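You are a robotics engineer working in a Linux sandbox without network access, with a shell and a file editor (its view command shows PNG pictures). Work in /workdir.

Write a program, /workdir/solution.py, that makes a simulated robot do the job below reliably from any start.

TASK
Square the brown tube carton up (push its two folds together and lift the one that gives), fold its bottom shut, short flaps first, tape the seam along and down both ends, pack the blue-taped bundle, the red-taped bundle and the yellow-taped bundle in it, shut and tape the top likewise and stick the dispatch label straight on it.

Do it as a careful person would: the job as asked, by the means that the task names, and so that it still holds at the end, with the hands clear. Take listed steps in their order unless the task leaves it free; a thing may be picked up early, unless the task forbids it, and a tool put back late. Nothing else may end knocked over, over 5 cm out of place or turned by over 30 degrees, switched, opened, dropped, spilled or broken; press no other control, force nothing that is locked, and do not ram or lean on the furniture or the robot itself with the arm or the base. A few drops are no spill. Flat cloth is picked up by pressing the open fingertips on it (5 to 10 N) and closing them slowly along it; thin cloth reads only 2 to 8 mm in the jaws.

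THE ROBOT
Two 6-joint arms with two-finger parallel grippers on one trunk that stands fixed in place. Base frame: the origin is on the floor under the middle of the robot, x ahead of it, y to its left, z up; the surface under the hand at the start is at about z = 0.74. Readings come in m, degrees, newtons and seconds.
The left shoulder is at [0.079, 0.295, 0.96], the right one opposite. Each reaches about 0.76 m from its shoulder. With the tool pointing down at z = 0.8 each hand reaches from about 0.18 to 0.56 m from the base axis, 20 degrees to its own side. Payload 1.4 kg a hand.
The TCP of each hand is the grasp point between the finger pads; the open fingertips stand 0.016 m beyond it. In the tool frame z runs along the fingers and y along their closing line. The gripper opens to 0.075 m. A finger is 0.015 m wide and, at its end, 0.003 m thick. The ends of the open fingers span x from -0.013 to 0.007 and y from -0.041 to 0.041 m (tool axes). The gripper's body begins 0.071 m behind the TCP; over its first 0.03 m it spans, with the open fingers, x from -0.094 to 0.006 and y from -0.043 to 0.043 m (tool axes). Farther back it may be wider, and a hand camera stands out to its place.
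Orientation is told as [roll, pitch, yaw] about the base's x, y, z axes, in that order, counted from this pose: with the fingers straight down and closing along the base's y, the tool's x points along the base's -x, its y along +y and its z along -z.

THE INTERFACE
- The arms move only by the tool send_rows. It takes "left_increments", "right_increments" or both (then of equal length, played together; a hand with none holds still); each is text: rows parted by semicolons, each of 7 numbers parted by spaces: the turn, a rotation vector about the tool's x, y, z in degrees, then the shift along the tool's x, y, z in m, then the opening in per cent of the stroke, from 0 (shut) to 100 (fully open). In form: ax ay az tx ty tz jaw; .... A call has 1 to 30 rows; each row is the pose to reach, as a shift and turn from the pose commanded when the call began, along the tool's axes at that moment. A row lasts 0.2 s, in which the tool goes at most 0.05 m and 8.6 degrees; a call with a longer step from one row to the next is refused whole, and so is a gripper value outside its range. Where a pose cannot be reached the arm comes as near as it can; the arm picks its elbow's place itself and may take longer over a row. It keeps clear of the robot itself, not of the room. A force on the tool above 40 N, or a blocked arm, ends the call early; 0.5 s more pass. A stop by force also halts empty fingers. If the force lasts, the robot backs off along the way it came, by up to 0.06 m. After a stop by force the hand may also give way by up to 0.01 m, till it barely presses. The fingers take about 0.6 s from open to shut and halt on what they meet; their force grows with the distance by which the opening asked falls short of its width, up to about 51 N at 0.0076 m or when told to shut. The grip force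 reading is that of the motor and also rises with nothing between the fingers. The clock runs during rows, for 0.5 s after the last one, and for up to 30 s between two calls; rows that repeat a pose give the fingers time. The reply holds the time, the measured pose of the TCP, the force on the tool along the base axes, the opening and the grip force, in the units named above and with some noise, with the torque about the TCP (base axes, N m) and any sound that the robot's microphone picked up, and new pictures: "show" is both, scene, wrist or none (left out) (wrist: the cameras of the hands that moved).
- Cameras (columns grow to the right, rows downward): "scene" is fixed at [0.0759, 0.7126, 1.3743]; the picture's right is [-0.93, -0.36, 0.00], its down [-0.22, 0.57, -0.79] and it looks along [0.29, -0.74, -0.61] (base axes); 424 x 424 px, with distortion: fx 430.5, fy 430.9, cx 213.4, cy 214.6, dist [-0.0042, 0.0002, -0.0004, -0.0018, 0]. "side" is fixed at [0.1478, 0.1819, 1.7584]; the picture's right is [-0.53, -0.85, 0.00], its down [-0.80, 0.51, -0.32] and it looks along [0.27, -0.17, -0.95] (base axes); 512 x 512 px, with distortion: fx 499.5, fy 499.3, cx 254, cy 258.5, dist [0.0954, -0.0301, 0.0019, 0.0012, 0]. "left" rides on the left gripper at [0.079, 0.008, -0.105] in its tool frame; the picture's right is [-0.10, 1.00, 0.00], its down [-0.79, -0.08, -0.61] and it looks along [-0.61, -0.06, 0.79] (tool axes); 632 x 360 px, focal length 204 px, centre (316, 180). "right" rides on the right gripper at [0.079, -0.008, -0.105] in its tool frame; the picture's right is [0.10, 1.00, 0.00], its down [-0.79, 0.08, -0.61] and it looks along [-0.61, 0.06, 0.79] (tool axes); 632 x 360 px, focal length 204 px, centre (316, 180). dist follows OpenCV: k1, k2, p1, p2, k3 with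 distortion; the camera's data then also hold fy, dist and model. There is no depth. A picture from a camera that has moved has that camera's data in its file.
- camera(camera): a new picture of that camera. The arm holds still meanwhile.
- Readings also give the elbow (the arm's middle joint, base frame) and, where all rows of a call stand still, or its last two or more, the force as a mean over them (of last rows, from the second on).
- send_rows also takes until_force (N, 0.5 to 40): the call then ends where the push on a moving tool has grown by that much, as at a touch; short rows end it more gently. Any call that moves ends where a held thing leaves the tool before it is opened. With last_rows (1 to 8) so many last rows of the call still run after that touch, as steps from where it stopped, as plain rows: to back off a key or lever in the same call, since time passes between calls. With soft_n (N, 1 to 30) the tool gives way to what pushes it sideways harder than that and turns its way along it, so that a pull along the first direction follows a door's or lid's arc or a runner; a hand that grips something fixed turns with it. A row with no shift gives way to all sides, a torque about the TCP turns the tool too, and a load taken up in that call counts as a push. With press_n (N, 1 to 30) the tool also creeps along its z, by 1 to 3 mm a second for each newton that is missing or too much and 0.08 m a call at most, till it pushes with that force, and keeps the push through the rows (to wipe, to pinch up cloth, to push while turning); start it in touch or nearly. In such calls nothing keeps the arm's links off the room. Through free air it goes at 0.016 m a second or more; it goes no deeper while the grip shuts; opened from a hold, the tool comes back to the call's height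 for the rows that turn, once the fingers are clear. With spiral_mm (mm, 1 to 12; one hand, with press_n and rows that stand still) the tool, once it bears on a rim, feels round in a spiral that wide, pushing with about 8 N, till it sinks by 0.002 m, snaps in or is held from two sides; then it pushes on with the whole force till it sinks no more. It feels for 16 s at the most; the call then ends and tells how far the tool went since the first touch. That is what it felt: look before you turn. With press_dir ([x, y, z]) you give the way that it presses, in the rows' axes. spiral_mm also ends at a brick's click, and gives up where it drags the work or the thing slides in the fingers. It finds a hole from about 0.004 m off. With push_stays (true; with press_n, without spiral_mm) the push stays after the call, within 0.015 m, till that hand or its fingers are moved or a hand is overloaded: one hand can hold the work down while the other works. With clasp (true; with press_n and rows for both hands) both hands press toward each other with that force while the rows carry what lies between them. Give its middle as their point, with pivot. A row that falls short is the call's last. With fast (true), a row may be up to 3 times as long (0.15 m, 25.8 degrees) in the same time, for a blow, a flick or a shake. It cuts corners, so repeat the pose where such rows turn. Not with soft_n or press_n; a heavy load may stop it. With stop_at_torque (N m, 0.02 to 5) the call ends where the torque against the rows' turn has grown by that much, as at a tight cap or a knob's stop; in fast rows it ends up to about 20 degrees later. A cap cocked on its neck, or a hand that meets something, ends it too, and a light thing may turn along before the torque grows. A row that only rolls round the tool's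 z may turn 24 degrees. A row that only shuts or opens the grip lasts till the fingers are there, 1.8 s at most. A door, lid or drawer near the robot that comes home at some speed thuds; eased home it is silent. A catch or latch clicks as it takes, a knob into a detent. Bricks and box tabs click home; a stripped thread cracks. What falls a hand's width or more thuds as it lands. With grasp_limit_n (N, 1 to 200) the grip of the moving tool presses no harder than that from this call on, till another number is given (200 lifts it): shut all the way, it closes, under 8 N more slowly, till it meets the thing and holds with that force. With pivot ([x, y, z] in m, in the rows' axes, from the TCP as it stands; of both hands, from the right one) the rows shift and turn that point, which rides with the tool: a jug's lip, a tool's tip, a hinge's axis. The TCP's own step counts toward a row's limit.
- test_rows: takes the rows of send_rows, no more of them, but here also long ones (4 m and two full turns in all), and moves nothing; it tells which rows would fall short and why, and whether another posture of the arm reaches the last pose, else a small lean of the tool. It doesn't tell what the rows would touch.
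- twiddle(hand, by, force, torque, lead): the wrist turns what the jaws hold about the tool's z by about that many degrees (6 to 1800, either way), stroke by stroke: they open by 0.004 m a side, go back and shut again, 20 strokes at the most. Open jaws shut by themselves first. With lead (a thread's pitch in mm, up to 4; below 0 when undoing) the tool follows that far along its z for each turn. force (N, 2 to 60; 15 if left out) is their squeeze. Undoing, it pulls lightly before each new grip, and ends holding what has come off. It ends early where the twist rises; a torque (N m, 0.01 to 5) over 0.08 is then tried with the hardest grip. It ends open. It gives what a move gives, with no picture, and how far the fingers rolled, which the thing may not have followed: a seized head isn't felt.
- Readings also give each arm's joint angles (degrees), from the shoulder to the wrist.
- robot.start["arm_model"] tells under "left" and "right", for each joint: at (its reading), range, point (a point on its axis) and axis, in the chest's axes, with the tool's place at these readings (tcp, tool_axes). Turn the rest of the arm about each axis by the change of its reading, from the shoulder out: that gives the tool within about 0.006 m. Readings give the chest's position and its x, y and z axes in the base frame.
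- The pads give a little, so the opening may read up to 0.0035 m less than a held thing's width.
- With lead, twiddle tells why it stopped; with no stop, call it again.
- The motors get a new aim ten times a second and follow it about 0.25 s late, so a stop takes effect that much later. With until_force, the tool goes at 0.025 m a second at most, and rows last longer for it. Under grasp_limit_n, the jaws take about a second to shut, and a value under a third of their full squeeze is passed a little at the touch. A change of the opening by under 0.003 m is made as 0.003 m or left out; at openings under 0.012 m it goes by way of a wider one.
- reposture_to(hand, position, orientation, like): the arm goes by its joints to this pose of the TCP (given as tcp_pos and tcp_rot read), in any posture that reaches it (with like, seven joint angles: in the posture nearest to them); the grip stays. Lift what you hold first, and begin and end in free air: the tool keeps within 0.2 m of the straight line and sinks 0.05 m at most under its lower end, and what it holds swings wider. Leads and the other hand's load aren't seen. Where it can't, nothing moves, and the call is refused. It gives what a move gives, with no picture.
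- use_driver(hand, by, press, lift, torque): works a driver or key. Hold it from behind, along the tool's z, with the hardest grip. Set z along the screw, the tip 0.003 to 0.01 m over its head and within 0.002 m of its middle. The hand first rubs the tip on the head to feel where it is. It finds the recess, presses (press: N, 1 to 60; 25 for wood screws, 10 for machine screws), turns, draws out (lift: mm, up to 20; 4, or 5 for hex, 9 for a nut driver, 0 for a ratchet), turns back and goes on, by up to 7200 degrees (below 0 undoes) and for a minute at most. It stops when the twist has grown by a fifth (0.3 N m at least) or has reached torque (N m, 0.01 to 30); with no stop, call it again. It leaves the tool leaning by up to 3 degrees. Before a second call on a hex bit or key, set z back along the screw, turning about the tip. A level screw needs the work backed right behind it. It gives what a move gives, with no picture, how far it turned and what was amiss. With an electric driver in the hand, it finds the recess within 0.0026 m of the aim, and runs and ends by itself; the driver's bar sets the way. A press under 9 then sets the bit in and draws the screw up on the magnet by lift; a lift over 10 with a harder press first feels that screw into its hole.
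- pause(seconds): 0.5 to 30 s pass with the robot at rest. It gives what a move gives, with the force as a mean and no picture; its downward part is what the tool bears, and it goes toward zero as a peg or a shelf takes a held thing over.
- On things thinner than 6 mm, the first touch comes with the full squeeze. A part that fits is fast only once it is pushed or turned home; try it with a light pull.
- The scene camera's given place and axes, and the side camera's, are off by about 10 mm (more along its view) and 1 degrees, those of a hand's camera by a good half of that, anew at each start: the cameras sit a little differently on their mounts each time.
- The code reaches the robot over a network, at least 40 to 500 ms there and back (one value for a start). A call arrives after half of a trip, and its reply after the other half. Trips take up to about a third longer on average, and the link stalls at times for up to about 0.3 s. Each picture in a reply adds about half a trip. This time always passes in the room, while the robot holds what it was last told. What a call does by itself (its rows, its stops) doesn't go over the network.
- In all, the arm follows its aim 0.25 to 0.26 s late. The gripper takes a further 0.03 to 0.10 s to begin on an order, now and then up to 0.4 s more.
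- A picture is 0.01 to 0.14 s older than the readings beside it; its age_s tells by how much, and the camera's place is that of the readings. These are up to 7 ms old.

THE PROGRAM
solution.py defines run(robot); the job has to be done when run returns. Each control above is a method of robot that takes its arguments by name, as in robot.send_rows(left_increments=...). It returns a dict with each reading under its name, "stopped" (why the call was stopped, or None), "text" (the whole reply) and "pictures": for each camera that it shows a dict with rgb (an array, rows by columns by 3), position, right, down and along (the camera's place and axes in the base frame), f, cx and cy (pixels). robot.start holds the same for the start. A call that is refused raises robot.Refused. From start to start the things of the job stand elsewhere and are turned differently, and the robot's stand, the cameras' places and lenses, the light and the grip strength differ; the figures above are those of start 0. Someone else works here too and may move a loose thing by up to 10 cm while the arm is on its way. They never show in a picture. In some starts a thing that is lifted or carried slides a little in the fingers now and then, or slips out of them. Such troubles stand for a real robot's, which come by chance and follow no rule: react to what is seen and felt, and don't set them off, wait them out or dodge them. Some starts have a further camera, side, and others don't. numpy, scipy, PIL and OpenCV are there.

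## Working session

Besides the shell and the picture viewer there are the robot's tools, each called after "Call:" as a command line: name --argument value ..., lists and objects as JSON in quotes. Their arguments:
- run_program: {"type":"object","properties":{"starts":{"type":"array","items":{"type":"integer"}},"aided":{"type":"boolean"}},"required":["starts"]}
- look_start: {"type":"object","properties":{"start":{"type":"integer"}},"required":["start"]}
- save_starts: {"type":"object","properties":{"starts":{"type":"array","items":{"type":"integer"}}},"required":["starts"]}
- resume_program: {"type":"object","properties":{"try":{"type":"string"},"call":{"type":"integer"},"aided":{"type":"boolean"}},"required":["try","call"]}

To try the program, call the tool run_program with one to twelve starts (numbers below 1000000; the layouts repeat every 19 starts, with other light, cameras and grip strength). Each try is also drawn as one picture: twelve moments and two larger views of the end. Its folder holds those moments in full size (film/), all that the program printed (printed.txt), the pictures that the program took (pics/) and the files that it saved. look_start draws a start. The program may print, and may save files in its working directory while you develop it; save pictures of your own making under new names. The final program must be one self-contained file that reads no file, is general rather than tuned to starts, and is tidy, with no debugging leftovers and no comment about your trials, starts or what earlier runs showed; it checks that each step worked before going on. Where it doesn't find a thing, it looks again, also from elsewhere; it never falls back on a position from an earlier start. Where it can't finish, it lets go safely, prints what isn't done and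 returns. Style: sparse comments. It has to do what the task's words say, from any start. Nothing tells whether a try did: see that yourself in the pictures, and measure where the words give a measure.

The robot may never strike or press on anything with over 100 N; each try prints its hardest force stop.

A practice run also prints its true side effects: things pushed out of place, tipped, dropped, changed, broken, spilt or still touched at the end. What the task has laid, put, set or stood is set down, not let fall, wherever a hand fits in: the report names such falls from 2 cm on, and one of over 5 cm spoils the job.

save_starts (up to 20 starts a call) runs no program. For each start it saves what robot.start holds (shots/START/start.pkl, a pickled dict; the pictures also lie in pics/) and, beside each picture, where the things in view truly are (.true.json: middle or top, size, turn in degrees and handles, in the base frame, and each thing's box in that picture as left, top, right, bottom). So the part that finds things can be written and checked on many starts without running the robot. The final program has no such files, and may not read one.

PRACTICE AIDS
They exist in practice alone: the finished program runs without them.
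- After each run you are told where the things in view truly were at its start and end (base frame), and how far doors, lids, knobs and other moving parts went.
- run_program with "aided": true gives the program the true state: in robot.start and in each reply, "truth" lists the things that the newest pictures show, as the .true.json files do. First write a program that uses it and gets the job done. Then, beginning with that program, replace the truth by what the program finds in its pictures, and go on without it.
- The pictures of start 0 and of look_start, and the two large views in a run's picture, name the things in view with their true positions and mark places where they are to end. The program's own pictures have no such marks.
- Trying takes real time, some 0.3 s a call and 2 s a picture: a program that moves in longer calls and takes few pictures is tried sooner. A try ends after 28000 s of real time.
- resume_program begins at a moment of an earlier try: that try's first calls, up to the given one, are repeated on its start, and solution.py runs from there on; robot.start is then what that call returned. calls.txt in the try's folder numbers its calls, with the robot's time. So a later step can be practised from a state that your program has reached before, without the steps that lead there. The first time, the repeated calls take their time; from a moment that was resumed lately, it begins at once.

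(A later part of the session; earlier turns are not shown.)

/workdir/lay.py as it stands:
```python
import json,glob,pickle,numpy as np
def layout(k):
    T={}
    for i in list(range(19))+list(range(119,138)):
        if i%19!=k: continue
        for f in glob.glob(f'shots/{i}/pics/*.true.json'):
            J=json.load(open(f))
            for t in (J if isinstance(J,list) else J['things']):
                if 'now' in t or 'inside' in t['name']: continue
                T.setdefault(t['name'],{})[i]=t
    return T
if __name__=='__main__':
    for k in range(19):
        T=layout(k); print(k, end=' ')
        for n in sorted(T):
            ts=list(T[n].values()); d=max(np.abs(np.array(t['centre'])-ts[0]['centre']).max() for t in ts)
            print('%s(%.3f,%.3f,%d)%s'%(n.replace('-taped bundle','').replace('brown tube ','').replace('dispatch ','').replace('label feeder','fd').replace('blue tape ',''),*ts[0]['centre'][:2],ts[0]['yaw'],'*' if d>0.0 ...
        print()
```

```bash
cd /workdir; for n in 063 064 065 068 069; do echo "=== $n"; sed -n '/^def run/,$p' runs/${n}_start5/solution.py; done; ls exp; python3 lay.py | cut -c1-220
```

```text
=== 063
def run(robot):
    robot = Spy(robot); A = Arms(robot); restore(A)
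    S = toward(frame(tr(A,('scene','side'))), vec(-1,0,0)); u = S.R[:,0]; body, fl = boxes_of(S,[90,52,90,52]); obs = body+fl
    G = Pose((0.493,-0.498,0.769), rz(5)); N = Pose((-0.062,-0.017,-0.006), aim(0,10))
    g = G@N; A.go('right', g.moved(0,0,0.07), obs); A.grip(right=70); A.move(right=g.moved(0,0,0.03), speed=0.15); A.exact('right', g); A.grip(right=0)
    G2 = Pose((0.44,-0.40,0.769), rz(80)); H = N.inv()
    A.move(right=[loaded('right',(G.blend(G2,t)@N).moved(0,0,0.03),H) for t in (0,0.33,0.66,1)]+[G2@N], speed=0.08); A.grip(right=70)
    A.move(right=(G2@N).moved(0,0,0.09)); t = truth(robot.camera(camera='right'))['blue tape gun']; G2 = Pose(t['centre'], rz(t['yaw'])); print(G2)
    N = rgrip(0); g = G2@N; H = N.inv(); chk('right', g)
    A.go('right', g.moved(0,0,0.08), obs); A.move(right=g.moved(0,0,0.03), speed=0.15); A.exact('right', g); A.grip(right=0); st(A,'gun',['right'])
    A.move(right=loaded('right',g.moved(0,0,0.12),H), speed=0.1)
    A.go('right', loaded('right', gun_at(S,-0.18,0.0,75)@N, H), obs, held=heldballs(H,GUNB), speed=0.15); st(A,'ready',['right']); gun(A,('side','right'))
    def strad(z, f=0): return pushing('left', at_tip(S@vec(0.085,0,z), aim(heading(-u),45)), (0,0,-f))
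    A.grip(left=65); A.go('left', strad(0.08), obs)
    A.move(left=[strad(0.045),strad(0.03,8)], speed=0.06); tr(A,('side',)); A.move(left=strad(0.015,13), jaw=dict(left=45), speed=0.05); A.move(left=strad(0.005,18), jaw=dict(left=35), speed=0.05); st(A,'strad'); tr(A,('side','left'))
=== 064
def run(robot):
    robot = Spy(robot); A = Arms(robot); restore(A)
    S = toward(frame(tr(A,('scene','side'))), vec(-1,0,0)); u = S.R[:,0]
    N = rgrip(0); H = N.inv()
    def at(x,z,h,fx=0,fz=0):
        g = gun_at(S,x,z,h)@N; chk('right',g); return loaded('right', g, H, S.R@vec(fx,0,fz))
    def rep(tag):
        print(tag, 'roller', S.inv()@(A.read('right')@(H@ROLLER)), A.force('right'), 'gap', A.room('right').clearance(solve('right',A.read('right'))[0]).round()); everything(A,('side','left','scene'))
    A.move(right=[at(-0.16,-0.055,75),at(-0.14,-0.055,75)], speed=0.08); A.move(right=at(-0.134,-0.055,75,4), speed=0.03); rep('touch')
    A.move(right=at(-0.134,-0.005,75,4), speed=0.03); rep('up')
    A.move(right=[at(-0.131,0.009,75,3,-3),at(-0.122,0.013,72,0,-5),at(-0.09,0.013,72,0,-5)], speed=0.03); rep('top')
=== 065
def run(robot):
    robot = Spy(robot); A = Arms(robot); restore(A)
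    S = toward(frame(tr(A,('scene','side'))), vec(-1,0,0)); u = S.R[:,0]; n = -S.R[:,1]
    N = rgrip(0); H = N.inv()
    def at(x,z,h,fx=0,fz=0):
        g = gun_at(S,x,z,h)@N; chk('right',g); return loaded('right', g, H, S.R@vec(fx,0,fz))
    def rep(tag):
        print(tag, 'roller', S.inv()@(A.read('right')@(H@ROLLER)), A.force('right'), 'gap', A.room('right').clearance(solve('right',A.read('right'))[0]).round()); everything(A,('side','left'))
    A.move(right=at(-0.03,0.013,70,0,-5), speed=0.04); rep('top')
    def strad(z, f=0): return pushing('left', at_tip(S@vec(0.085,0,z), aim(heading(-u),45)), (0,0,-f))
    A.move(left=[strad(0.005,10),strad(0.01),strad(0.05)], speed=0.1); rep('let go')
    def aside(z, f=0): return pushing('left', at_tip(S@vec(0.02,-0.066,z), aim(heading(-n)+30,50)), (0,0,-f))
    A.move(left=aside(0.05), jaw=dict(left=0), speed=0.15); A.move(left=[aside(0.005),aside(0.003,12)], speed=0.08)
    A.move(right=[at(0.04,0.013,55,0,-5),at(0.11,0.013,35,0,-5)], speed=0.04); rep('end')
    A.move(right=[at(0.124,0.012,33,-1,-4),at(0.132,0.004,32,-3,-2),at(0.134,-0.01,32,-4),at(0.134,-0.055,32,-4)], speed=0.03); rep('down')
    for h in (42,52,62):
        A.move(right=at(0.134,-0.055,h,-4), speed=0.03, spin=15); rep('h%d'%h)
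    A.move(right=at(0.17,-0.055,62), speed=0.05); rep('off')
=== 068
def run(robot):
    robot = Spy(robot); A = Arms(robot); restore(A)
    S = Pose((0.449,-0.040,0.9215), rz(150))
    N = rgrip(0); H = N.inv()
    def at(x,z,h,fx=0,fz=0):
        g = gun_at(S,x,z,h)@N; chk('right',g); return loaded('right', g, H, S.R@vec(fx,0,fz))
    def rep(tag):
        print(tag, 'roller', S.inv()@(A.read('right')@(H@ROLLER)), A.force('right'), S.R.T@A.felt('right',H@ROLLER))
    for x,z,fx,fz in ((0.118,0.015,0,-4),(0.124,0.013,0,-3),(0.128,0.008,0,-2),(0.128,0.0,0,-1),(0.126,-0.006,-2,0),(0.124,-0.012,-5,0),(0.124,-0.025,-7,0),(0.124,-0.04,-7,0),(0.124,-0.06,-7,0)):
        A.move(right=at(x,z,30,fx,fz), speed=0.02); rep('%.3f %.3f'%(x,z))
    everything(A,('side','left'))
=== 069
def run(robot):
    robot = Spy(robot); A = Arms(robot); restore(A)
    S = Pose((0.449,-0.040,0.9215), rz(150))
    N = rgrip(0); H = N.inv()
    def at(x,z,h,fx=0,fz=0):
        g = gun_at(S,x,z,h)@N; chk('right',g); return loaded('right', g, H, S.R@vec(fx,0,fz))
    for h in (38,44,50,56):
        A.move(right=at(0.112,-0.06,h,-4), speed=0.03, spin=15); print(h)
    A.move(right=at(0.17,-0.055,56), speed=0.05)
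    S = Pose((0.463,-0.049,0.922), rz(153)); body, fl = boxes_of(S,[90]*4); obs=body+fl
    A.move(left=A.read('left').moved(0.02,0.04,0.04), speed=0.1); A.go('left', HOME['left'], obs)
    g = Pose((0.44,-0.40,0.769), rz(78))@N
    A.go('right', loaded('right',g.moved(0,0,0.08),H), obs, held=heldballs(H,GUNB), speed=0.15); A.move(right=[loaded('right',g.moved(0,0,0.01),H),g], speed=0.06); A.grip(right=70); A.move(right=g.moved(0,0,0.09)); gun(A)
    A.go('left', view(A,'left',S@vec(0.12,0,-0.03),[S@vec(0.12+d,y,z) for d in (0.08,0.12) for y in (0,-0.05) for z in (0.05,0.08)],obs), obs); A.look('left'); tr(A,('scene','side'))
cal.py
e1.py
e2.py
e3.py
e4.py
e5.py
e6.py
e7.py
e8.py
e9.py
f1.py
f2.py
f3.py
f4.py
flaps.py
g1.py
g2.py
g3.py
r.py
sq.py
stand.py
t1.py
t2.py
turn.py
up.py
up2.py
up3.py
up4.py
up5.py
x.py
0 blue(0.341,0.131,-95) carton(0.345,-0.054,-101) label(0.518,-0.234,-88) fd(0.543,-0.233,-88) leaflet(0.652,0.084,-92) red(0.407,0.256,-101) yellow(0.415,0.342,91) 
1 gun(0.393,-0.548,5) blue(0.366,0.041,-94) carton(0.331,-0.141,-77) label(0.587,-0.348,-93) fd(0.613,-0.349,-93) red(0.408,0.126,-92) yellow(0.420,0.266,133) 
2 ball bearing(0.045,0.450,-180) gun(0.393,-0.598,5) blue(0.552,-0.115,7) carton(0.389,-0.238,-90) label(0.560,-0.427,-106) fd(0.585,-0.434,-106) red(0.377,0.029,-84) yellow(0.332,0.158,-116) 
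3 blue(0.378,0.347,-43) carton(0.482,0.205,-42) label(0.759,0.217,-45) leaflet(0.601,0.538,-47) red(0.323,0.437,-38) yellow(0.235,0.526,-31) 
4 gun(0.443,-0.398,5) blue(0.445,0.186,-94) carton(0.343,-0.011,-71) label(0.705,-0.185,-101) red(0.477,0.265,-89) yellow(0.498,0.382,109) 
5 gun(0.493,-0.498,5) blue(0.435,0.068,86) carton(0.460,-0.090,-90) label(0.685,-0.300,-90) leaflet(0.000,0.799,0) red(0.426,0.141,-94) yellow(0.574,0.281,-51) 
6 gun(0.393,-0.548,5) blue(0.542,-0.088,177) carton(0.383,-0.091,-94) label(0.641,-0.356,-113) fd(0.665,-0.366,-113) red(0.422,0.100,-81) yellow(0.454,0.200,86) 
7 gun(0.493,-0.498,5) blue(0.547,0.083,-86) carton(0.505,-0.138,-95) label(0.714,-0.306,-117) nylon parts holder(0.072,0.542,180) red(0.535,0.157,-92) slotted rotor(0.072,0.614,0) yellow(0.539,0.310,20) 
8 gun(0.343,-0.398,5) blue(0.514,0.013,179) carton(0.302,0.017,-69) label(0.572,-0.189,-111) leaflet(0.674,0.110,-90) red(0.318,0.242,-58) yellow(0.358,0.366,-95) 
9 gun(0.343,-0.598,5) blue(0.388,-0.020,-97) carton(0.253,-0.202,-90) label(0.524,-0.435,-92) fd(0.550,-0.436,-92) leaflet(0.648,-0.123,-91) red(0.380,0.065,-90) yellow(0.444,0.207,140) 
10 blue(0.360,0.103,-88) carton(0.321,-0.119,-99) label(0.517,-0.321,-99) fd(0.542,-0.325,-99) leaflet(0.610,-0.017,-92) red(0.380,0.165,-90) yellow(0.323,0.317,-22) 
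11 blue(0.343,0.336,-46) carton(0.424,0.156,-45) label(0.732,0.166,-45) leaflet(0.611,0.483,-45) red(0.293,0.385,-45) yellow(0.220,0.469,139) 
12 blue(0.517,-0.104,-2) carton(0.259,-0.168,-91) label(0.500,-0.422,-91) fd(0.526,-0.422,-91) leaflet(0.664,-0.102,-92) red(0.270,0.018,76) yellow(0.457,0.207,-115) 
13 gun(0.343,-0.598,5) blue(0.354,0.005,-93) carton(0.278,-0.198,-98) label(0.520,-0.439,-74) fd(0.545,-0.432,-74) leaflet(0.650,-0.122,-94) red(0.380,0.065,-90) yellow(0.433,0.158,-77) 
14 blue(0.398,0.022,-91) carton(0.292,-0.147,-76) label(0.584,-0.354,-87) fd(0.610,-0.352,-87) leaflet(0.651,0.032,-90) red(0.347,0.113,-91) yellow(0.364,0.231,-56) 
15 ball bearing(0.145,0.550,180) blue(0.570,0.088,103) carton(0.432,-0.115,-73) label(0.679,-0.331,-97) red(0.530,0.165,-90) yellow(0.440,0.263,-94) 
16 ball bearing(0.145,0.430,180)* blue(0.507,0.038,95) carton(0.417,-0.134,-90) label(0.654,-0.363,-109) red(0.532,0.106,-89) yellow(0.550,0.195,77) 
17 blue(0.376,0.097,-97) carton(0.360,-0.090,-90) label(0.585,-0.300,-90) red(0.348,0.184,96) yellow(0.426,0.324,135) 
18 gun(0.343,-0.548,5) blue(0.498,0.016,1) carton(0.362,-0.190,-74) label(0.605,-0.357,-72) fd(0.630,-0.349,-72) red(0.367,0.262,-99) yellow(0.265,0.121,-70) 
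```

```bash
cd /workdir; for n in 074 075 076 078 079 080 081 082 085; do echo "=== $n"; sed -n '/^def run/,$p' runs/${n}_start5/solution.py; done; ls runs | tail -12
```

```text
=== 074
def run(robot):
    robot = Spy(robot); A = Arms(robot); restore(A)
    S = Pose((0.463,-0.049,0.922), rz(153)); body, fl = boxes_of(S,[90]*4); obs=body+fl
    A.go('left', HOME['left'], obs)
    def at(h, B, R, out=0, f=0, z=0):
        s = 1 if h=='left' else -1
        g = at_tip(B@vec(0,s*(0.0836+out),z), R); chk(h,g)
        return pushing(h, g, -s*f*B.R[:,1])
    B = Pose((0.463,-0.049,0.90), rz(-27)); E = Pose((0.44,-0.13,0.90))
    rel = dict(left=rx(-50)@aim(0), right=rx(55)@aim(90))
    rel['left'] = aim(-75,50)
    A.grip(left=0, right=90)
    for h in HANDS: A.go(h, at(h,B,B.R@rel[h],0.035), obs)
    A.move(**{h:[at(h,B,B.R@rel[h],0.008)] for h in HANDS}, speed=0.08); A.move(**{h:[at(h,B,B.R@rel[h],0,3)] for h in HANDS}, speed=0.03); st(A,'clasp')
    A.move(**{h:[at(h,B.blend(E,t),B.blend(E,t).R@rel[h],0,3) for t in (0.33,0.66,1)] for h in HANDS}, speed=0.06); st(A,'moved'); cart(A)
    A.move(left=at('left',E,rel['left'],0.03), right=at('right',E,rel['right'],0.003), speed=0.05); A.go('left', Pose((0.3,0.4,1.0),aim(0,10)), [Box(E,(0.125,0.085,0.03))])
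    piv = vec(E.p[0],E.p[1]+0.0836,TABLE)
    for ths in ((3,6,10),(15,20,25),(30,35,40,45,50)):
        A.move(right=[at('right',E.turned(rx(-t),piv),rx(-0.3*t)@rel['right'],-0.002) for t in ths], speed=0.05); st(A,'t%d'%ths[-1],['right']); cart(A)
    robot.pause(seconds=1); cart(A)
=== 075
def run(robot):
    robot = Spy(robot); A = Arms(robot); restore(A)
    P = lambda th: Pose((0.43,-0.046,TABLE), rx(-th))
    B = [Box(P(0)@Pose((0,-0.0836,0.091)),(0.1235,0.0836,0.091))]
    RL = aim(-80,65,-90); RR = aim(90,55)
    L = lambda th,b,out=0: at_tip(P(th)@vec(0,out,b), RL)
    R = lambda th,b=0.155: at_tip(P(th)@vec(0,-0.167,b), rx(-0.3*th)@RR)
    A.go('left', L(0,0.045,0.03), B); A.move(left=L(0,0.045,0.003), right=R(0), speed=0.05)
    A.move(left=[L(t,0.045) for t in (0,5,10,15,20)], right=[R(t) for t in (0,5,10,15,20)], speed=0.05); st(A,'20'); cart(A)
    A.move(left=[L(20,0.045,0.02), L(45,0.15)], speed=0.12); cart(A)
    A.move(right=[R(t) for t in (25,30,35,40,45)], speed=0.05); st(A,'45'); cart(A)
    A.move(left=[L(t,0.15) for t in (55,65)], speed=0.06); cart(A)
    A.move(left=[L(t,0.155) for t in (72,80)], speed=0.06); cart(A)
    A.move(left=L(82,0.24), speed=0.05); st(A,'out'); cart(A)
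=== 076
def run(robot):
    robot = Spy(robot); A = Arms(robot); restore(A)
    K = Pose((0.424,0.069,0.8235)); B = [Box(K@Pose((0,-0.037,0)),(0.124,0.094,0.084))]
    A.move(left=A.cmd['left'].moved(0,0.0,0.12)); A.go('left', Pose((0.3,0.42,1.0),aim(0,10)), B)
    CORN = np.array([(a*0.124,b,c*0.084) for a in (1,-1) for b in (0.057,-0.131) for c in (1,-1)]); hinge = vec(0,-0.0505,0.0818)
    head,cam,yaw1,u,bend = -30,-1,90,0,20
    f = vec(-math.sin(math.radians(head)), math.cos(math.radians(head)), 0)
    G = at_tip((u,-0.1305+0.035,0.0818), tool_axes(f, cam*np.cross(f,UP)))
    def carried(t, tilt, lift):
        R = rz(yaw1*t) @ rx(-tilt)
        p = K.p + t*(vec(0.40,0.05,0)-K.p); p[2] = 0.74 + lift - (CORN@R.T)[:,2].min()
        return Pose(p,R)
    first = K@G.turned(rx(-bend), hinge)
    A.grip(right=70); A.go('right', first.moved(0,0,-0.012)@Pose((0,0,-0.06)), B); A.move(right=first.moved(0,0,-0.012), speed=0.06)
    A.move(right=first, jaw=dict(right=0), hold=3); st(A,'pinch',['right'])
    A.move(right=[pushing('right',carried(t*t, bend+(90-bend)*min(1,1.3*t), 0.03)@G,(0,0,1)) for t in np.linspace(0,1,7)], speed=0.08, spin=25); cart(A)
    A.move(right=carried(1,90,0)@G, speed=0.04); A.grip(right=60); A.move(right=A.cmd['right'].moved(0,0,0.06), speed=0.08)
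    T = tr(A,('scene','side')); c = T['brown tube carton inside']; S = Pose((*c['top'][:2],0.848), rz(c['yaw'])); S = toward(S, vec(0,1,0)); print(S)
    body, fl = boxes_of(S,[0]*4); obs = body+fl
    A.go('right', HOME['right'], obs)
    for name, slot in (('blue',1),('red',-1),('yellow',0)):
        T = {}
        for cam in ('scene','side','left'): T.update(truth(robot.camera(camera=cam)))
        b = T[name+'-taped bundle']; c = T['brown tube carton inside']; S = toward(Pose((*c['top'][:2],0.848), rz(c['yaw'])), vec(0,1,0)); print(name, b['centre'], b['yaw'], S)
        y = wrap(b['yaw']+90,180)-90
        g = Pose((*b['centre'][:2],0.768), aim(y)); chk('left',g)
        A.grip(left=75); A.go('left', g.moved(0,0,0.07), obs); A.move(left=g.moved(0,0,0.02),speed=0.1); A.exact('left', g); A.grip(left=0, options=dict(grasp_limit_n=25)); st(A,'got',['left'])
        held = np.array([(x,0,0.01,0.026) for x in np.linspace(-0.09,0.09,7)])
        w = lambda P: pushing('left',P,(0,0,3.9),vec(0,0,0))
        A.move(left=w(g.moved(0,0,0.06)), speed=0.1)
        R0 = aim(heading(-S.R[:,0]))
        put = lambda off,z,tilt=0,lean=0,along=0: Pose(S@vec(along,off,0)*vec(1,1,0)+vec(0,0,z), turn(S.R[:,0],tilt)@R0@ry(-lean))
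        top = put(0,1.005,0,20,-0.015); chk('left',top); print(top.R[:,2])
        A.go('left', w(top), obs, held=held, speed=0.18)
        way = [put(0,0.965,0,20,-0.015),put(0,0.955,0,15,0.004),put(0,0.925,0,0,0.004),put(0,0.87),put(slot*0.02,0.83,slot*8),put(slot*0.044,0.795,slot*17)]; chk('left',*way)
        A.move(left=[w(p) for p in way], speed=0.06); st(A,'in',['left']); robot.camera(camera='side')
        A.move(left=put(slot*0.044,0.777,slot*17), speed=0.04); st(A,'down',['left'])
        A.grip(left=62); A.move(left=[A.cmd['left']@Pose((0,0,-0.04)), put(0,0.88), put(0,0.94,0,5), put(0,0.98,0,15)], speed=0.1)
    T = {}
    for cam in ('scene','side','left'): T.update(truth(robot.camera(camera=cam)))
    print([(n,t['centre'],t['yaw'],t['tilt']) for n,t in T.items() if 'bundle' in n]); tr(A)
=== 078
def run(robot):
    robot = Spy(robot); A = Arms(robot); restore(A)
    S = Pose((0.396,0.054,0.848), rz(89)); body, fl = boxes_of(S,[0]*4); obs = body+fl
    w = lambda P: pushing('left',P,(0,0,3.9),vec(0,0,0))
    def take(g):
        A.grip(left=80); A.go('left', g.moved(0,0,0.08), obs); A.move(left=g.moved(0,0,0.02),speed=0.1); A.exact('left', g); A.grip(left=0, options=dict(grasp_limit_n=25)); st(A,'got',['left'])
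    for name, slot in (('blue',1),('red',-1),('yellow',0)):
        T = seen(A,('scene','side'))
        b = T[name+'-taped bundle']; c = T['brown tube carton inside']; S = toward(Pose((*c['top'][:2],0.848), rz(c['yaw'])), vec(0,1,0)); print(name, b['centre'], b['yaw'], S)
        y = wrap(b['yaw']+90,180)
        if name=='yellow':
            R = aim(y,25); g = Pose((*b['centre'][:2],0.768), R); chk('left',g); take(g)
            e = Pose((0.42,0.32,0.768), rz(-y)@R); A.move(left=[w(g.moved(0,0,0.03)),w(e.moved(0,0,0.03)),e], speed=0.1); A.grip(left=100); A.move(left=e.moved(0,0,0.08))
            b = seen(A,('side','scene','left'))[name+'-taped bundle']; y = wrap(b['yaw']+90,180)
        g = Pose((*b['centre'][:2],0.768), aim(y)); chk('left',g); take(g)
        held = np.array([(x,0,0.01,0.026) for x in np.linspace(-0.09,0.09,7)])
        A.move(left=w(g.moved(0,0,0.06)), speed=0.1)
        R0 = aim(heading(-S.R[:,0]))
        put = lambda off,z,tilt=0,lean=0,along=0: Pose(S@vec(along,off,0)*vec(1,1,0)+vec(0,0,z), turn(S.R[:,0],tilt)@R0@ry(-lean))
        top = put(0,1.005,0,20,-0.015); chk('left',top)
        A.go('left', w(top), obs, held=held, speed=0.18); t = seen(A,('side','left'))[name+'-taped bundle']; print('top', t['centre'], t['yaw'], t['tilt'], A.read('left')@vec(0,0,0.0105))
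        way = [put(0,0.965,0,20,-0.015),put(0,0.955,0,15,0.004),put(0,0.925,0,0,0.004),put(0,0.87),put(slot*0.02,0.83,slot*8),put(slot*0.044,0.795,slot*17)]; chk('left',*way)
        A.move(left=[w(p) for p in way], speed=0.06); st(A,'in',['left']); robot.camera(camera='side')
        A.move(left=put(slot*0.044,0.777,slot*17), speed=0.04); st(A,'down',['left'])
        A.grip(left=62); A.move(left=[A.cmd['left']@Pose((0,0,-0.04)), put(0,0.88), put(0,0.94,0,5), put(0,0.98,0,15)], speed=0.1)
    T = seen(A,('scene','side','left'))
    print([(n,t['centre'],t['yaw'],t['tilt']) for n,t in T.items() if 'bundle' in n]); tr(A)
=== 079
def run(robot):
    robot = Spy(robot); A = Arms(robot); restore(A)
    S,_ = top(A, vec(0,-1,0)); A.grip(left=0,right=0)
    ramp(A,'left',S,[0]*4); S,_ = top(A, vec(0,1,0)); body, fl = boxes_of(S,[0,0,50,0])
    A.go('left',HOME['left'].moved(0,0.08,0),body+fl)
    ramp(A,'right',S,[0,0,50,0]); S,_ = top(A, vec(0,1,0))
    A.grip(left=40); u = S.R[:,0]
    body, fl = boxes_of(S,[50,0,45,0]); n = flap(S,3,0).R[:,0]
    def hold(a, lean, f=0, out=0, r=0.058):
        F = flap(S,2,a); R = aim(heading(u), lean); g = Pose(F@vec(0.002+out,0,r)-n*0.015-R@LENS, R); chk('right',g)
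        return pushing('right', g, -f*F.R[:,0], LENS)
    best = max((min(solve('left',flap(S,3,a)@flap(S,3,0).inv()@at_tip(flap(S,3,0)@vec(0,0,0.058)+u*0.088+UP*up, aim(heading(-u),l)))[1] for a,up in ((0,0.045),(0,0),(40,0),(75,0))),l) for l in range(54,86,3)); print(best)
    G = flap(S,3,0).inv()@at_tip(flap(S,3,0)@vec(0,0,0.058)+u*0.088, aim(heading(-u),best[1]))
    A.go('right', hold(40,72,out=0.035), body+fl)
    A.go('left', (flap(S,3,0)@G).moved(0,0,0.045), body+fl); A.move(left=flap(S,3,0)@G, speed=0.06); A.grip(left=0, options=dict(grasp_limit_n=200)); st(A,'pinch'); tr(A,('side',))
    for ws in (((40,72,0),(55,75,3),(70,78,4),(85,78,4)),((90,62,4),),((95,46,5),),((100,40,5),)):
        A.move(right=[hold(*w) for w in ws], speed=0.05, spin=20); T=tr(A,('side',))
    for aa in ((0,10,20),(30,40)):
        A.move(left=[pushing('left',flap(S,3,a)@G,(0,0,-7)) for a in aa], speed=0.05, spin=20); tr(A,('side',))
    A.move(right=[hold(90,46).moved(0,0,0.03).moved(-n*0.015),hold(90,46).moved(-u*0.05-n*0.03+UP*0.1)], speed=0.1); tr(A,('side',))
    A.move(left=[pushing('left',flap(S,3,a)@G,(0,0,-7)) for a in (50,60,70,80)], speed=0.05, spin=20); st(A,'80',['left']); tr(A,('side',))
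    body, fl = boxes_of(S,[90,0,90,80])
    A.go('right', Pose((0.36,-0.42,1.0),aim(0,10)), body+fl)
    E = Pose((0.45,-0.04,S.p[2]), rz(150))
    A.move(left=[pushing('left',flap(S,3,a)@G,(0,0,-f)) for a,f in ((65,5),(50,3))], speed=0.06); tr(A,('side',))
    for ts in ((0.17,0.33,0.5),(0.67,0.83,1)):
        A.move(left=[pushing('left',flap(S.blend(E,t),3,50)@G,(0,0,-2.5)) for t in ts], speed=0.06, spin=20); st(A,'yawed',['left']); tr(A,('side',))
=== 080
def run(robot):
    robot = Spy(robot); A = Arms(robot); restore(A)
    S = Pose((0.399,0.0505,0.8455), rz(89))
    A.grip(left=40); u = S.R[:,0]
    body, fl = boxes_of(S,[50,0,45,0]); n = flap(S,3,0).R[:,0]
    def hold(a, lean, f=0, out=0, r=0.058):
        F = flap(S,2,a); R = aim(heading(u), lean); g = Pose(F@vec(0.002+out,0,r)-n*0.015-R@LENS, R); chk('right',g)
        return pushing('right', g, -f*F.R[:,0], LENS)
    best = max((min(solve('left',flap(S,3,a)@flap(S,3,0).inv()@at_tip(flap(S,3,0)@vec(0,0,0.058)+u*0.088+UP*up, aim(heading(-u),l)))[1] for a,up in ((0,0.045),(0,0),(40,0),(75,0))),l) for l in range(54,86,3)); print(best)
    G = flap(S,3,0).inv()@at_tip(flap(S,3,0)@vec(0,0,0.058)+u*0.088, aim(heading(-u),best[1]))
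    A.go('right', hold(40,72,out=0.035), body+fl)
    A.go('left', (flap(S,3,0)@G).moved(0,0,0.045), body+fl); A.move(left=flap(S,3,0)@G, speed=0.06); A.grip(left=0, options=dict(grasp_limit_n=200)); st(A,'pinch'); tr(A,('side',))
    for ws in (((40,72,0),(55,75,3),(70,78,4),(85,78,4)),((90,62,4),),((95,46,5),),((100,40,5),)):
        A.move(right=[hold(*w) for w in ws], speed=0.05, spin=20); T=tr(A,('side',))
    for aa in ((0,10,20),(30,40)):
        A.move(left=[pushing('left',flap(S,3,a)@G,(0,0,-7)) for a in aa], speed=0.05, spin=20); tr(A,('side',))
    A.move(right=[hold(90,46).moved(0,0,0.03).moved(-n*0.015),hold(90,46).moved(-u*0.05-n*0.03+UP*0.1)], speed=0.1); tr(A,('side',))
    A.move(left=[pushing('left',flap(S,3,a)@G,(0,0,-7)) for a in (50,60,70,80)], speed=0.05, spin=20); st(A,'80',['left']); tr(A,('side',))
    body, fl = boxes_of(S,[90,0,90,80])
    A.go('right', Pose((0.36,-0.42,1.0),aim(0,10)), body+fl)
    E = Pose((0.45,-0.04,S.p[2]), rz(150))
    A.move(left=[pushing('left',flap(S,3,a)@G,(0,0,-f)) for a,f in ((65,5),(50,3))], speed=0.06); tr(A,('side',))
    for ts in ((0.17,0.33,0.5),(0.67,0.83,1)):
        A.move(left=[pushing('left',flap(S.blend(E,t),3,50)@G,(0,0,-2.5)) for t in ts], speed=0.06, spin=20); st(A,'yawed',['left']); tr(A,('side',))
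=== 081
def run(robot):
    robot = Spy(robot); A = Arms(robot); restore(A)
    S = Pose((0.433,-0.041,0.8455), rz(146)); u = S.R[:,0]
    G = flap(S,3,0).inv()@at_tip(flap(S,3,0)@vec(0,0,0.058)+u*0.088, aim(heading(-u),78))
    body, fl = boxes_of(S,[90,0,90,52])
    def face(h, k, a, f=0, r=0.066, out=0, along=0, yaw=0):
        F = flap(S,k,a); n = flap(S,k,0).R[:,0]; g = at_tip(F@vec(0.006+out,0,r)+u*along, aim(heading(-n)+yaw, 55)); chk(h,g)
        return pushing(h, g, -f*F.R[:,0])
    A.go('right', face('right',1,0,out=0.03), body+fl)
    A.move(left=[pushing('left',flap(S,3,a)@G,(0,0,-7)) for a in (50,60)], speed=0.06)
    for aa,f in (((0,10,20),5),((35,50),6),((70,90),7),((90,),10)):
        A.move(right=[face('right',1,a,f) for a in aa], speed=0.05); T=tr(A,('side',))
    A.move(left=[pushing('left',flap(S,3,a)@G,(0,0,-f)) for a,f in ((55,4),(42,0))], speed=0.06); A.grip(left=30); A.move(left=flap(S,3,42)@G@Pose((0,0,-0.06)), speed=0.08); tr(A,('side',))
    A.grip(left=0); body, fl = boxes_of(S,[90,90,90,38])
    A.go('left', face('left',3,38,out=0.03,along=0.06,yaw=30), body+fl)
    for aa,f in (((38,50),4),((70,90),7),((90,),10)):
        A.move(left=[face('left',3,a,f,along=0.06,yaw=30) for a in aa], speed=0.05); T=tr(A,('side',))
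    A.move(left=[face('left',3,a,along=0.06,yaw=30) for a in (80,60,40,20)], right=[face('right',1,a) for a in (80,60,40,20)], speed=0.08)
    S,_ = top(A, vec(-1,0,0)); u = S.R[:,0]; body, fl = boxes_of(S,[90,52,90,52]); obs = body+fl; print(S)
    A.go('right', Pose((0.40,-0.42,0.9),aim(0,10)), obs)
    t = truth(robot.camera(camera='right'))['blue tape gun']; G2 = Pose(t['centre'], rz(t['yaw'])); print(G2)
    N = rgrip(0); g = G2@N; H = N.inv(); chk('right', g); A.grip(right=70)
    A.go('right', g.moved(0,0,0.08), obs); A.move(right=g.moved(0,0,0.03), speed=0.15); A.exact('right', g); A.grip(right=0, options=dict(grasp_limit_n=200)); st(A,'gun',['right'])
    A.move(right=loaded('right',g.moved(0,0,0.12),H), speed=0.1)
    for h in (55,60,65,70,75,80):
        q = solve('right', gun_at(S,-0.134,-0.055,h)@N); print(h, q[0].round(), q[1].round(), Room('right',[FLOOR],held=heldballs(H,GUNB)).clearance(q[0]).round())
    A.go('right', loaded('right', gun_at(S,-0.18,0.0,75)@N, H), obs, held=heldballs(H,GUNB), speed=0.15); st(A,'ready',['right']); gun(A,('side','right'))
    def strad(z, f=0): return pushing('left', at_tip(S@vec(0.085,0,z), aim(heading(-u),45)), (0,0,-f))
    A.grip(left=65); A.go('left', strad(0.08), obs)
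    A.move(left=[strad(0.045),strad(0.03,8)], speed=0.06); tr(A,('side',)); A.move(left=strad(0.015,13), jaw=dict(left=45), speed=0.05); A.move(left=strad(0.005,18), jaw=dict(left=35), speed=0.05); st(A,'strad'); tr(A,('side','left'))
    def at(x,z,h,fx=0,fz=0):
        g = gun_at(S,x,z,h)@N; chk('right',g); return loaded('right', g, H, S.R@vec(fx,0,fz))
    def rep(tag):
        print(tag, 'roller', S.inv()@(A.read('right')@(H@ROLLER)), A.force('right'), 'gap', A.room('right').clearance(solve('right',A.read('right'))[0]).round()); everything(A,('side','left'))
    A.move(right=[at(-0.16,-0.055,75),at(-0.14,-0.055,75)], speed=0.08); A.move(right=at(-0.134,-0.055,75,5), speed=0.03); rep('touch')
    A.move(right=at(-0.134,-0.005,75,5), speed=0.03); rep('up')
    A.move(right=[at(-0.131,0.009,75,3,-3),at(-0.122,0.013,72,0,-5),at(-0.09,0.013,72,0,-5),at(-0.03,0.013,70,0,-5)], speed=0.03); rep('top')
=== 082
def run(robot):
    robot = Spy(robot); A = Arms(robot); restore(A)
    S = Pose((0.431,-0.031,0.8455), rz(148)); u = S.R[:,0]; n = -S.R[:,1]
    N = rgrip(0); H = N.inv(); body, fl = boxes_of(S,[90]*4); obs=body+fl
    def at(x,z,h,fx=0,fz=0):
        g = gun_at(S,x,z,h)@N; chk('right',g); return loaded('right', g, H, S.R@vec(fx,0,fz))
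    def rep(tag):
        print(tag, 'roller', S.inv()@(A.read('right')@(H@ROLLER)), A.force('right'), S.R.T@A.felt('right',H@ROLLER))
    def strad(z, f=0): return pushing('left', at_tip(S@vec(0.085,0,z), aim(heading(-u),45)), (0,0,-f))
    A.move(left=[strad(0.005,10),strad(0.01),strad(0.05)], speed=0.1); rep('let go')
    def aside(z, f=0): return pushing('left', at_tip(S@vec(0.02,-0.066,z), aim(heading(-n)+30,50)), (0,0,-f))
    A.move(left=aside(0.05), jaw=dict(left=0), speed=0.15); A.move(left=[aside(0.005),aside(0.003,16)], speed=0.08)
    A.move(right=[at(0.04,0.013,55,0,-5),at(0.11,0.013,35,0,-5)], speed=0.04); rep('end')
    for x,z,fx,fz in ((0.118,0.015,0,-4),(0.124,0.013,0,-3),(0.128,0.008,0,-2),(0.128,0.0,0,-1),(0.126,-0.006,-2,0),(0.124,-0.012,-5,0),(0.124,-0.025,-6,0),(0.124,-0.04,-6,0),(0.124,-0.055,-6,0)):
        A.move(right=at(x,z,30,fx,fz), speed=0.02); rep('%.3f %.3f'%(x,z))
    for h in (38,44,50,56):
        A.move(right=at(0.124,-0.055,h,-5), speed=0.03, spin=15); print(h)
    A.move(right=at(0.17,-0.05,56), speed=0.05)
    A.move(left=[aside(0.005),aside(0.05)], speed=0.1); A.go('left', HOME['left'], obs)
    g = Pose((0.46,-0.45,0.769), rz(78))@N
    A.go('right', loaded('right',g.moved(0,0,0.08),H), obs, held=heldballs(H,GUNB), speed=0.15); A.move(right=[loaded('right',g.moved(0,0,0.01),H),g], speed=0.06); A.grip(right=70); A.move(right=g.moved(0,0,0.09)); gun(A)
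    S,T = top(A, vec(-1,0,0))
    A.go('left', view(A,'left',S@vec(0.12,0,-0.03),[S@vec(0.12+d,y,z) for d in (0.08,0.12) for y in (0,-0.05) for z in (0.08,0.12)],obs), obs); A.look('left')
    fd = [Box(Pose((0.72,-0.3,0.78)),(0.08,0.07,0.045))]
    A.go('right', view(A,'right',(0.66,-0.3,0.81),[vec(x,y,z) for x in (0.50,0.53) for y in (-0.3,-0.33) for z in (0.87,0.9)],obs+fd), obs+fd); r=robot.camera(camera='right')
    for n,t in truth(r).items():
        if 'label' in n or 'feeder' in n: print(t)
=== 085
def run(robot):
    robot = Spy(robot); A = Arms(robot); restore(A)
    S = Pose((0.431,-0.031,0.8455), rz(148)); u = S.R[:,0]; n = -S.R[:,1]
    body, fl = boxes_of(S,[90]*4); obs=body+fl
    fd = [Box(Pose((0.711,-0.3,0.777)),(0.06,0.06,0.038)), Box(Pose((0.463,-0.454,0.769),rz(76)),(0.155,0.063,0.03))]
    g = at_tip((0.628+0.012,-0.3,0.815), aim(0,70,-90))
    A.grip(right=35); A.go('right', g@Pose((0,0,-0.05)), obs+fd)
    A.exact('right', g); A.grip(right=0)
    A.move(right=[g.moved(-0.01,0,0.015),g.moved(-0.05,0,0.07),g.moved(-0.08,0,0.13)], speed=0.06); lab(A,('right',))
    put = lambda dx,z,l=65: at_tip(S@vec(0.045-dx,0.038,z), aim(-32,l,-90))
    A.go('left', Pose((0.33,0.33,1.0),aim(0,10)), obs)
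    A.go('right', put(0.02,0.09), obs+fd, speed=0.15); st(A,'over',['right'])
    def pad(x,z,f=0,y=0.038): return pushing('left', at_tip(S@vec(x,y,z), aim(-70,40)), (0,0,-f))
    A.grip(left=40); A.go('left', pad(-0.03,0.08,y=-0.03), obs); lab(A,('left','side'),S)
    for dx,z in ((0.017,0.06),(0.012,0.04),(0.006,0.022),(0,0.008)):
        A.move(right=put(dx,z), speed=0.04); lab(A,('left',),S)
    A.move(left=[pad(-0.025,0.03),pad(-0.025,0.004),pad(-0.025,0.002,5)], speed=0.06); st(A,'pad'); lab(A,('left',),S)
    A.grip(right=20); lab(A,('left',),S); A.move(right=[put(-0.03,0.012),put(-0.06,0.04)], speed=0.04); lab(A,('left','right'),S)
    A.go('right', HOME['right'], obs)
    A.move(left=[pad(-0.045,0.002,5),pad(0.05,0.002,5)], speed=0.05); A.move(left=[pad(0.05,0.005),pad(0,0.08,y=-0.03)]); lab(A,('left','side'),S)
090_start5
091_start7
092_start3
092_start9
093_start10
093_start3
093_start5
094_start5
095_start5
096_start5
097_start5
098_start5
```

View /workdir/v/layouts.png

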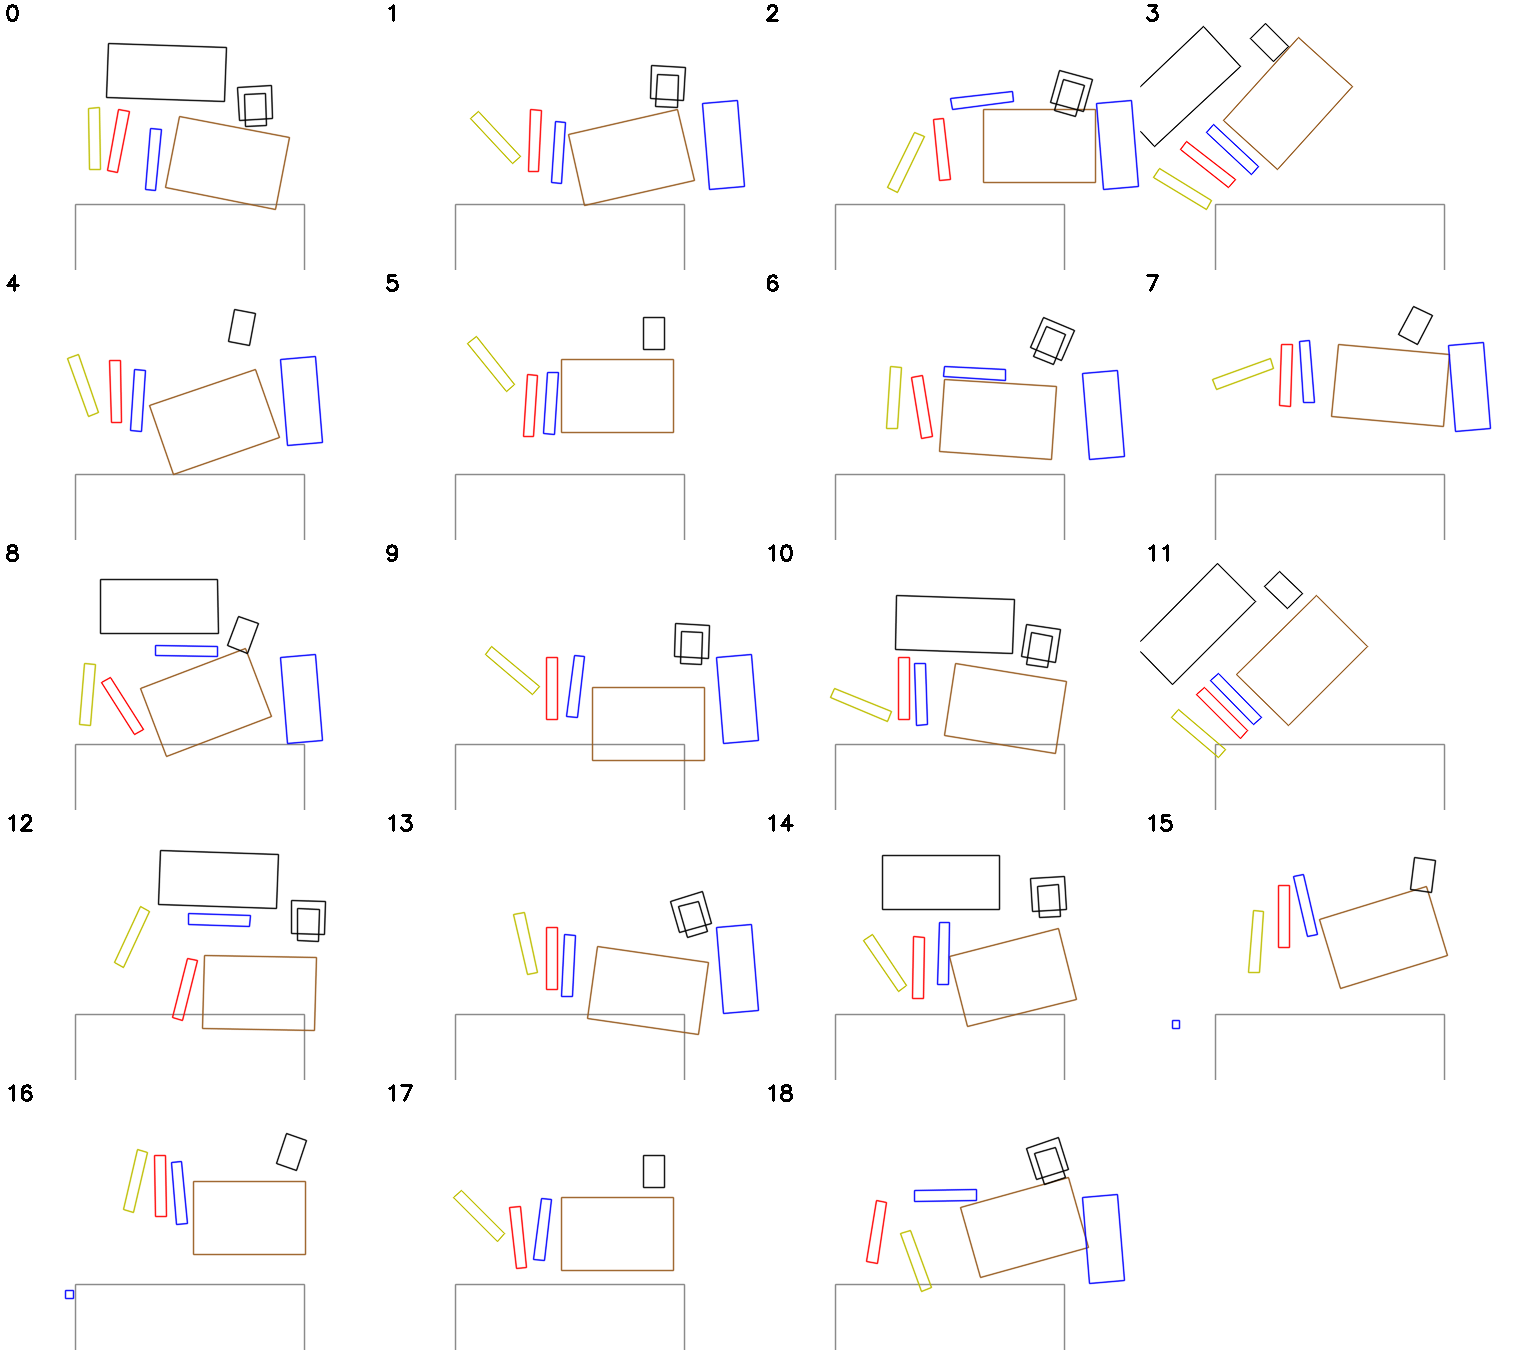

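```bash
cd /workdir; grep -n -A6 "^def loaded" runs/082_start5/solution.py; cat t1.py lib.py | head -60; grep -n "" runs/081_start5/printed.txt | cut -c1-170 | head -60
```

```text
503:def loaded(hand, pose, H, force=(0,0,0), mass=4.9, com=(0.0,0,0), nose=(0.145,-0.046,0)):
504-    q = solve(hand, pose)[0]
505-    t = levers(hand, q, H@vec(*com)) @ (UP*mass) + levers(hand, q, H@vec(*nose)) @ vec(*force)
506-    return chain(hand, q + t/STIFFNESS)[2]
507-_mv = Arms.move
508-def _strict(self, soft=False, **kw):
509-    ok = _mv(self, **kw)
from dry import *
from multiprocessing import Pool
def one(k):
    t=time.time(); job=world(k,Opening); out=[]; parked(job,out); c=job.carton
    goal,better=job.best_spot(lambda at:[(job.cracking,c.but(at=at)),(job.squaring,c.but(at=at))],x=(0.25,c.at.p[0],0.6),y=(-0.25,c.at.p[1],0.35),yaw=(-130,c.at.yaw,-40))
    g=c.but(at=goal)
    out.append('-> %s %.0f %.0fs\n  %s\n  %s\n  %s\n  %s'%(sp(goal),better,time.time()-t,why(job,job.sliding,c,goal),why(job,job.cracking,g),why(job,job.squaring,g),why(job,job.grasping,g.but(corner=81),'right')))
    return '%d %s '%(k,sp(c.at))+' '.join(out)
if __name__=='__main__':
    for s in Pool(2).imap(one,[int(a) for a in sys.argv[1:]] or range(19)): print(s,flush=True)
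import glob as _g
for _f in sorted(_g.glob('/workdir/src/*.py'))+['/workdir/dev/dev.py']: exec(compile(open(_f).read(),_f,'exec'))
class Fake:
    class Refused(Exception): pass
    def __init__(self,start): self.start=start
def start_of(n): return pickle.load(open('/workdir/shots/%d/start.pkl'%n,'rb'))
def draw(v,shapes,name='',dim=True):
    im=np.uint8(np.clip(v.rgb[...,::-1],0,255)).copy()
    if dim:
        m=cv2.resize(np.uint8(v.front<3),None,fx=4,fy=4,interpolation=cv2.INTER_NEAREST)[:im.shape[0],:im.shape[1]]
        im[:m.shape[0],:m.shape[1]][(m-cv2.erode(m,np.ones((3,3),np.uint8)))>0]=(255,0,255)
    for col,sol in shapes:
        s=outline(v,sol)
        if len(s):
            for p in v.project(between(np.vstack(sol),s)): cv2.circle(im,tuple(np.round(p).astype(int)),1,(0,255,0),-1)
    cv2.putText(im,name,(5,15),0,0.5,(0,255,255)); return im
def sheet(ims,cols,out='/workdir/v/m.png',scale=1):
    H=max(i.shape[0] for i in ims); W=max(i.shape[1] for i in ims); ims=[np.pad(i,((0,H-i.shape[0]),(0,W-i.shape[1]),(0,0))) for i in ims]
    ims+=[ims[0]*0]*(-len(ims)%cols); cv2.imwrite(out,cv2.resize(np.vstack([np.hstack(ims[i:i+cols]) for i in range(0,len(ims),cols)]),None,fx=scale,fy=scale,interpolation=cv2.INTER_AREA))
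1:   T  ([0.376, -0.107, 0.792], 144.0, 90) [0.425, -0.041, 0.748] kb=90 kt=62 kw=88 fb=90 ft=19 lt=89 lw=92 rb=90 rt=87 rw=92
2:   T  ([0.377, -0.107, 0.792], 144.0, 90) [0.425, -0.041, 0.748] kb=90 kt=62 kw=88 fb=90 ft=44 lt=89 lw=92 rb=90 rt=88 rw=92
3:   T  ([0.388, -0.1, 0.792], 148.0, 90) [0.432, -0.031, 0.748] kb=90 kt=62 kw=88 fb=90 ft=59 lt=89 lw=92 rb=90 rt=89 rw=92
4:   T  ([0.388, -0.1, 0.792], 148.0, 90) [0.432, -0.031, 0.748] kb=90 kt=62 kw=88 fb=90 ft=59 lt=89 lw=92 rb=90 rt=89 rw=92
5:   T  ([0.388, -0.1, 0.792], 148.0, 90) [0.431, -0.031, 0.748] kb=90 kt=43 kw=88 fb=90 ft=90 lt=90 lw=92 rb=90 rt=90 rw=92
6:   T  ([0.388, -0.1, 0.792], 148.0, 90) [0.431, -0.031, 0.748] kb=90 kt=58 kw=88 fb=90 ft=90 lt=90 lw=92 rb=90 rt=90 rw=92
7:   T  ([0.388, -0.1, 0.792], 148.0, 90) [0.431, -0.031, 0.748] kb=90 kt=90 kw=88 fb=90 ft=90 lt=90 lw=92 rb=90 rt=90 rw=92
8:   T  ([0.388, -0.1, 0.792], 148.0, 90) [0.431, -0.031, 0.748] kb=90 kt=90 kw=88 fb=90 ft=90 lt=90 lw=92 rb=90 rt=90 rw=92
9:   T  ([0.388, -0.1, 0.792], 148.0, 90) [0.431, -0.031, 0.748] kb=90 kt=50 kw=88 ft=53 lb=90 lt=88 lw=92 rb=90 rt=89 rw=92
10:(0.4310 -0.0310 0.8455 | 180.0 -0.0 -32.0)
11:(0.4420 -0.4020 0.7690 | 180.0 -0.0 -104.0)
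12:[gun] t=730  
13:   r (0.443 -0.463 0.762|-0 -0 -104) e[-2 3 -3] push[-0.0 -0.4 1.4] w21.8
14:55 [ 23.  17. 140. -67.  35. -35.] 21.0 27.0
15:60 [ 20.  17. 136. -63.  38. -30.] 25.0 27.0
16:65 [ 17.  18. 132. -60.  41. -25.] 28.0 27.0
17:70 [ 15.  19. 128. -58.  43. -20.] 30.0 27.0
18:75 [ 12.  21. 124. -55.  46. -15.] 33.0 27.0
19:80 [ 10.  24. 120. -53.  48. -10.] 35.0 27.0
20:[ready] t=743  
21:   r (0.566 -0.107 1.053|-92 -75 150) e[-3 1 -44] push[0.6 0.1 4.4] w21.8
22:   G {'name': 'blue tape gun', 'centre': [0.585, -0.13, 0.998], 'size': [0.307, 0.125, 0.058], 'yaw': -24.0, 'tilt': 92, 'foot_top_z': [0.833, 1.163], 'handles': [[0.5
23:   G {'name': 'blue tape gun', 'centre': [0.585, -0.13, 0.998], 'size': [0.307, 0.125, 0.058], 'yaw': -24.0, 'tilt': 92, 'foot_top_z': [0.833, 1.163], 'handles': [[0.5
24:   T  ([0.388, -0.1, 0.792], 148.0, 90) [0.431, -0.031, 0.748] kb=90 kt=73 kw=88 ft=75 lb=90 lt=89 lw=92 rt=89 rw=92
25:[strad] t=755  
26:   l (0.336 0.032 0.850|1 -41 -33) e[57 -56 63] push[3.5 -2.2 -21.1] w26.4
27:   r (0.566 -0.108 1.052|-92 -75 150) e[-3 1 -45] push[0.4 0.1 4.4] w21.8
28:   T  ([0.388, -0.1, 0.792], 148.0, 90) [0.431, -0.031, 0.748] kb=90 kt=90 kw=88 ft=90 lb=90 lt=90 lw=92 rb=90 rt=90 rw=92
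29:   <49 send_rows> heard: rip
30:touch roller [-0.1447 -0.0013 -0.0492] [ 7.9 -2.6 -6. ] gap 95.0
31:   E {'name': 'brown tube carton', 'centre': [0.388, -0.1, 0.792], 'yaw': 148.0, 'tilt': 90}
32:   E {'name': 'blue tape gun', 'centre': [0.553, -0.114, 0.949], 'yaw': -26.0, 'tilt': 92}
33:    right bottom flap=90 back bottom flap=90
34:   <52 send_rows> heard: rip, rip
35:up roller [-0.1368 -0.0072  0.0048] [ 5.3 -2.4 -1.6] gap 128.0
36:   E {'name': 'brown tube carton', 'centre': [0.388, -0.1, 0.792], 'yaw': 148.0, 'tilt': 90}
37:   E {'name': 'blue tape gun', 'centre': [0.537, -0.092, 1.006], 'yaw': -15.0, 'tilt': 93}
38:    right bottom flap=90
39:   <55 send_rows> heard: rip, rip
40:top roller [-0.0303  0.0016  0.0089] [ 2.8  0.5 -0.2] gap 116.0
41:   E {'name': 'brown tube carton', 'centre': [0.388, -0.1, 0.792], 'yaw': 148.0, 'tilt': 90}
42:   E {'name': 'blue tape gun', 'centre': [0.447, -0.045, 1.007], 'yaw': -29.0, 'tilt': 91}
43:    right bottom flap=90
```

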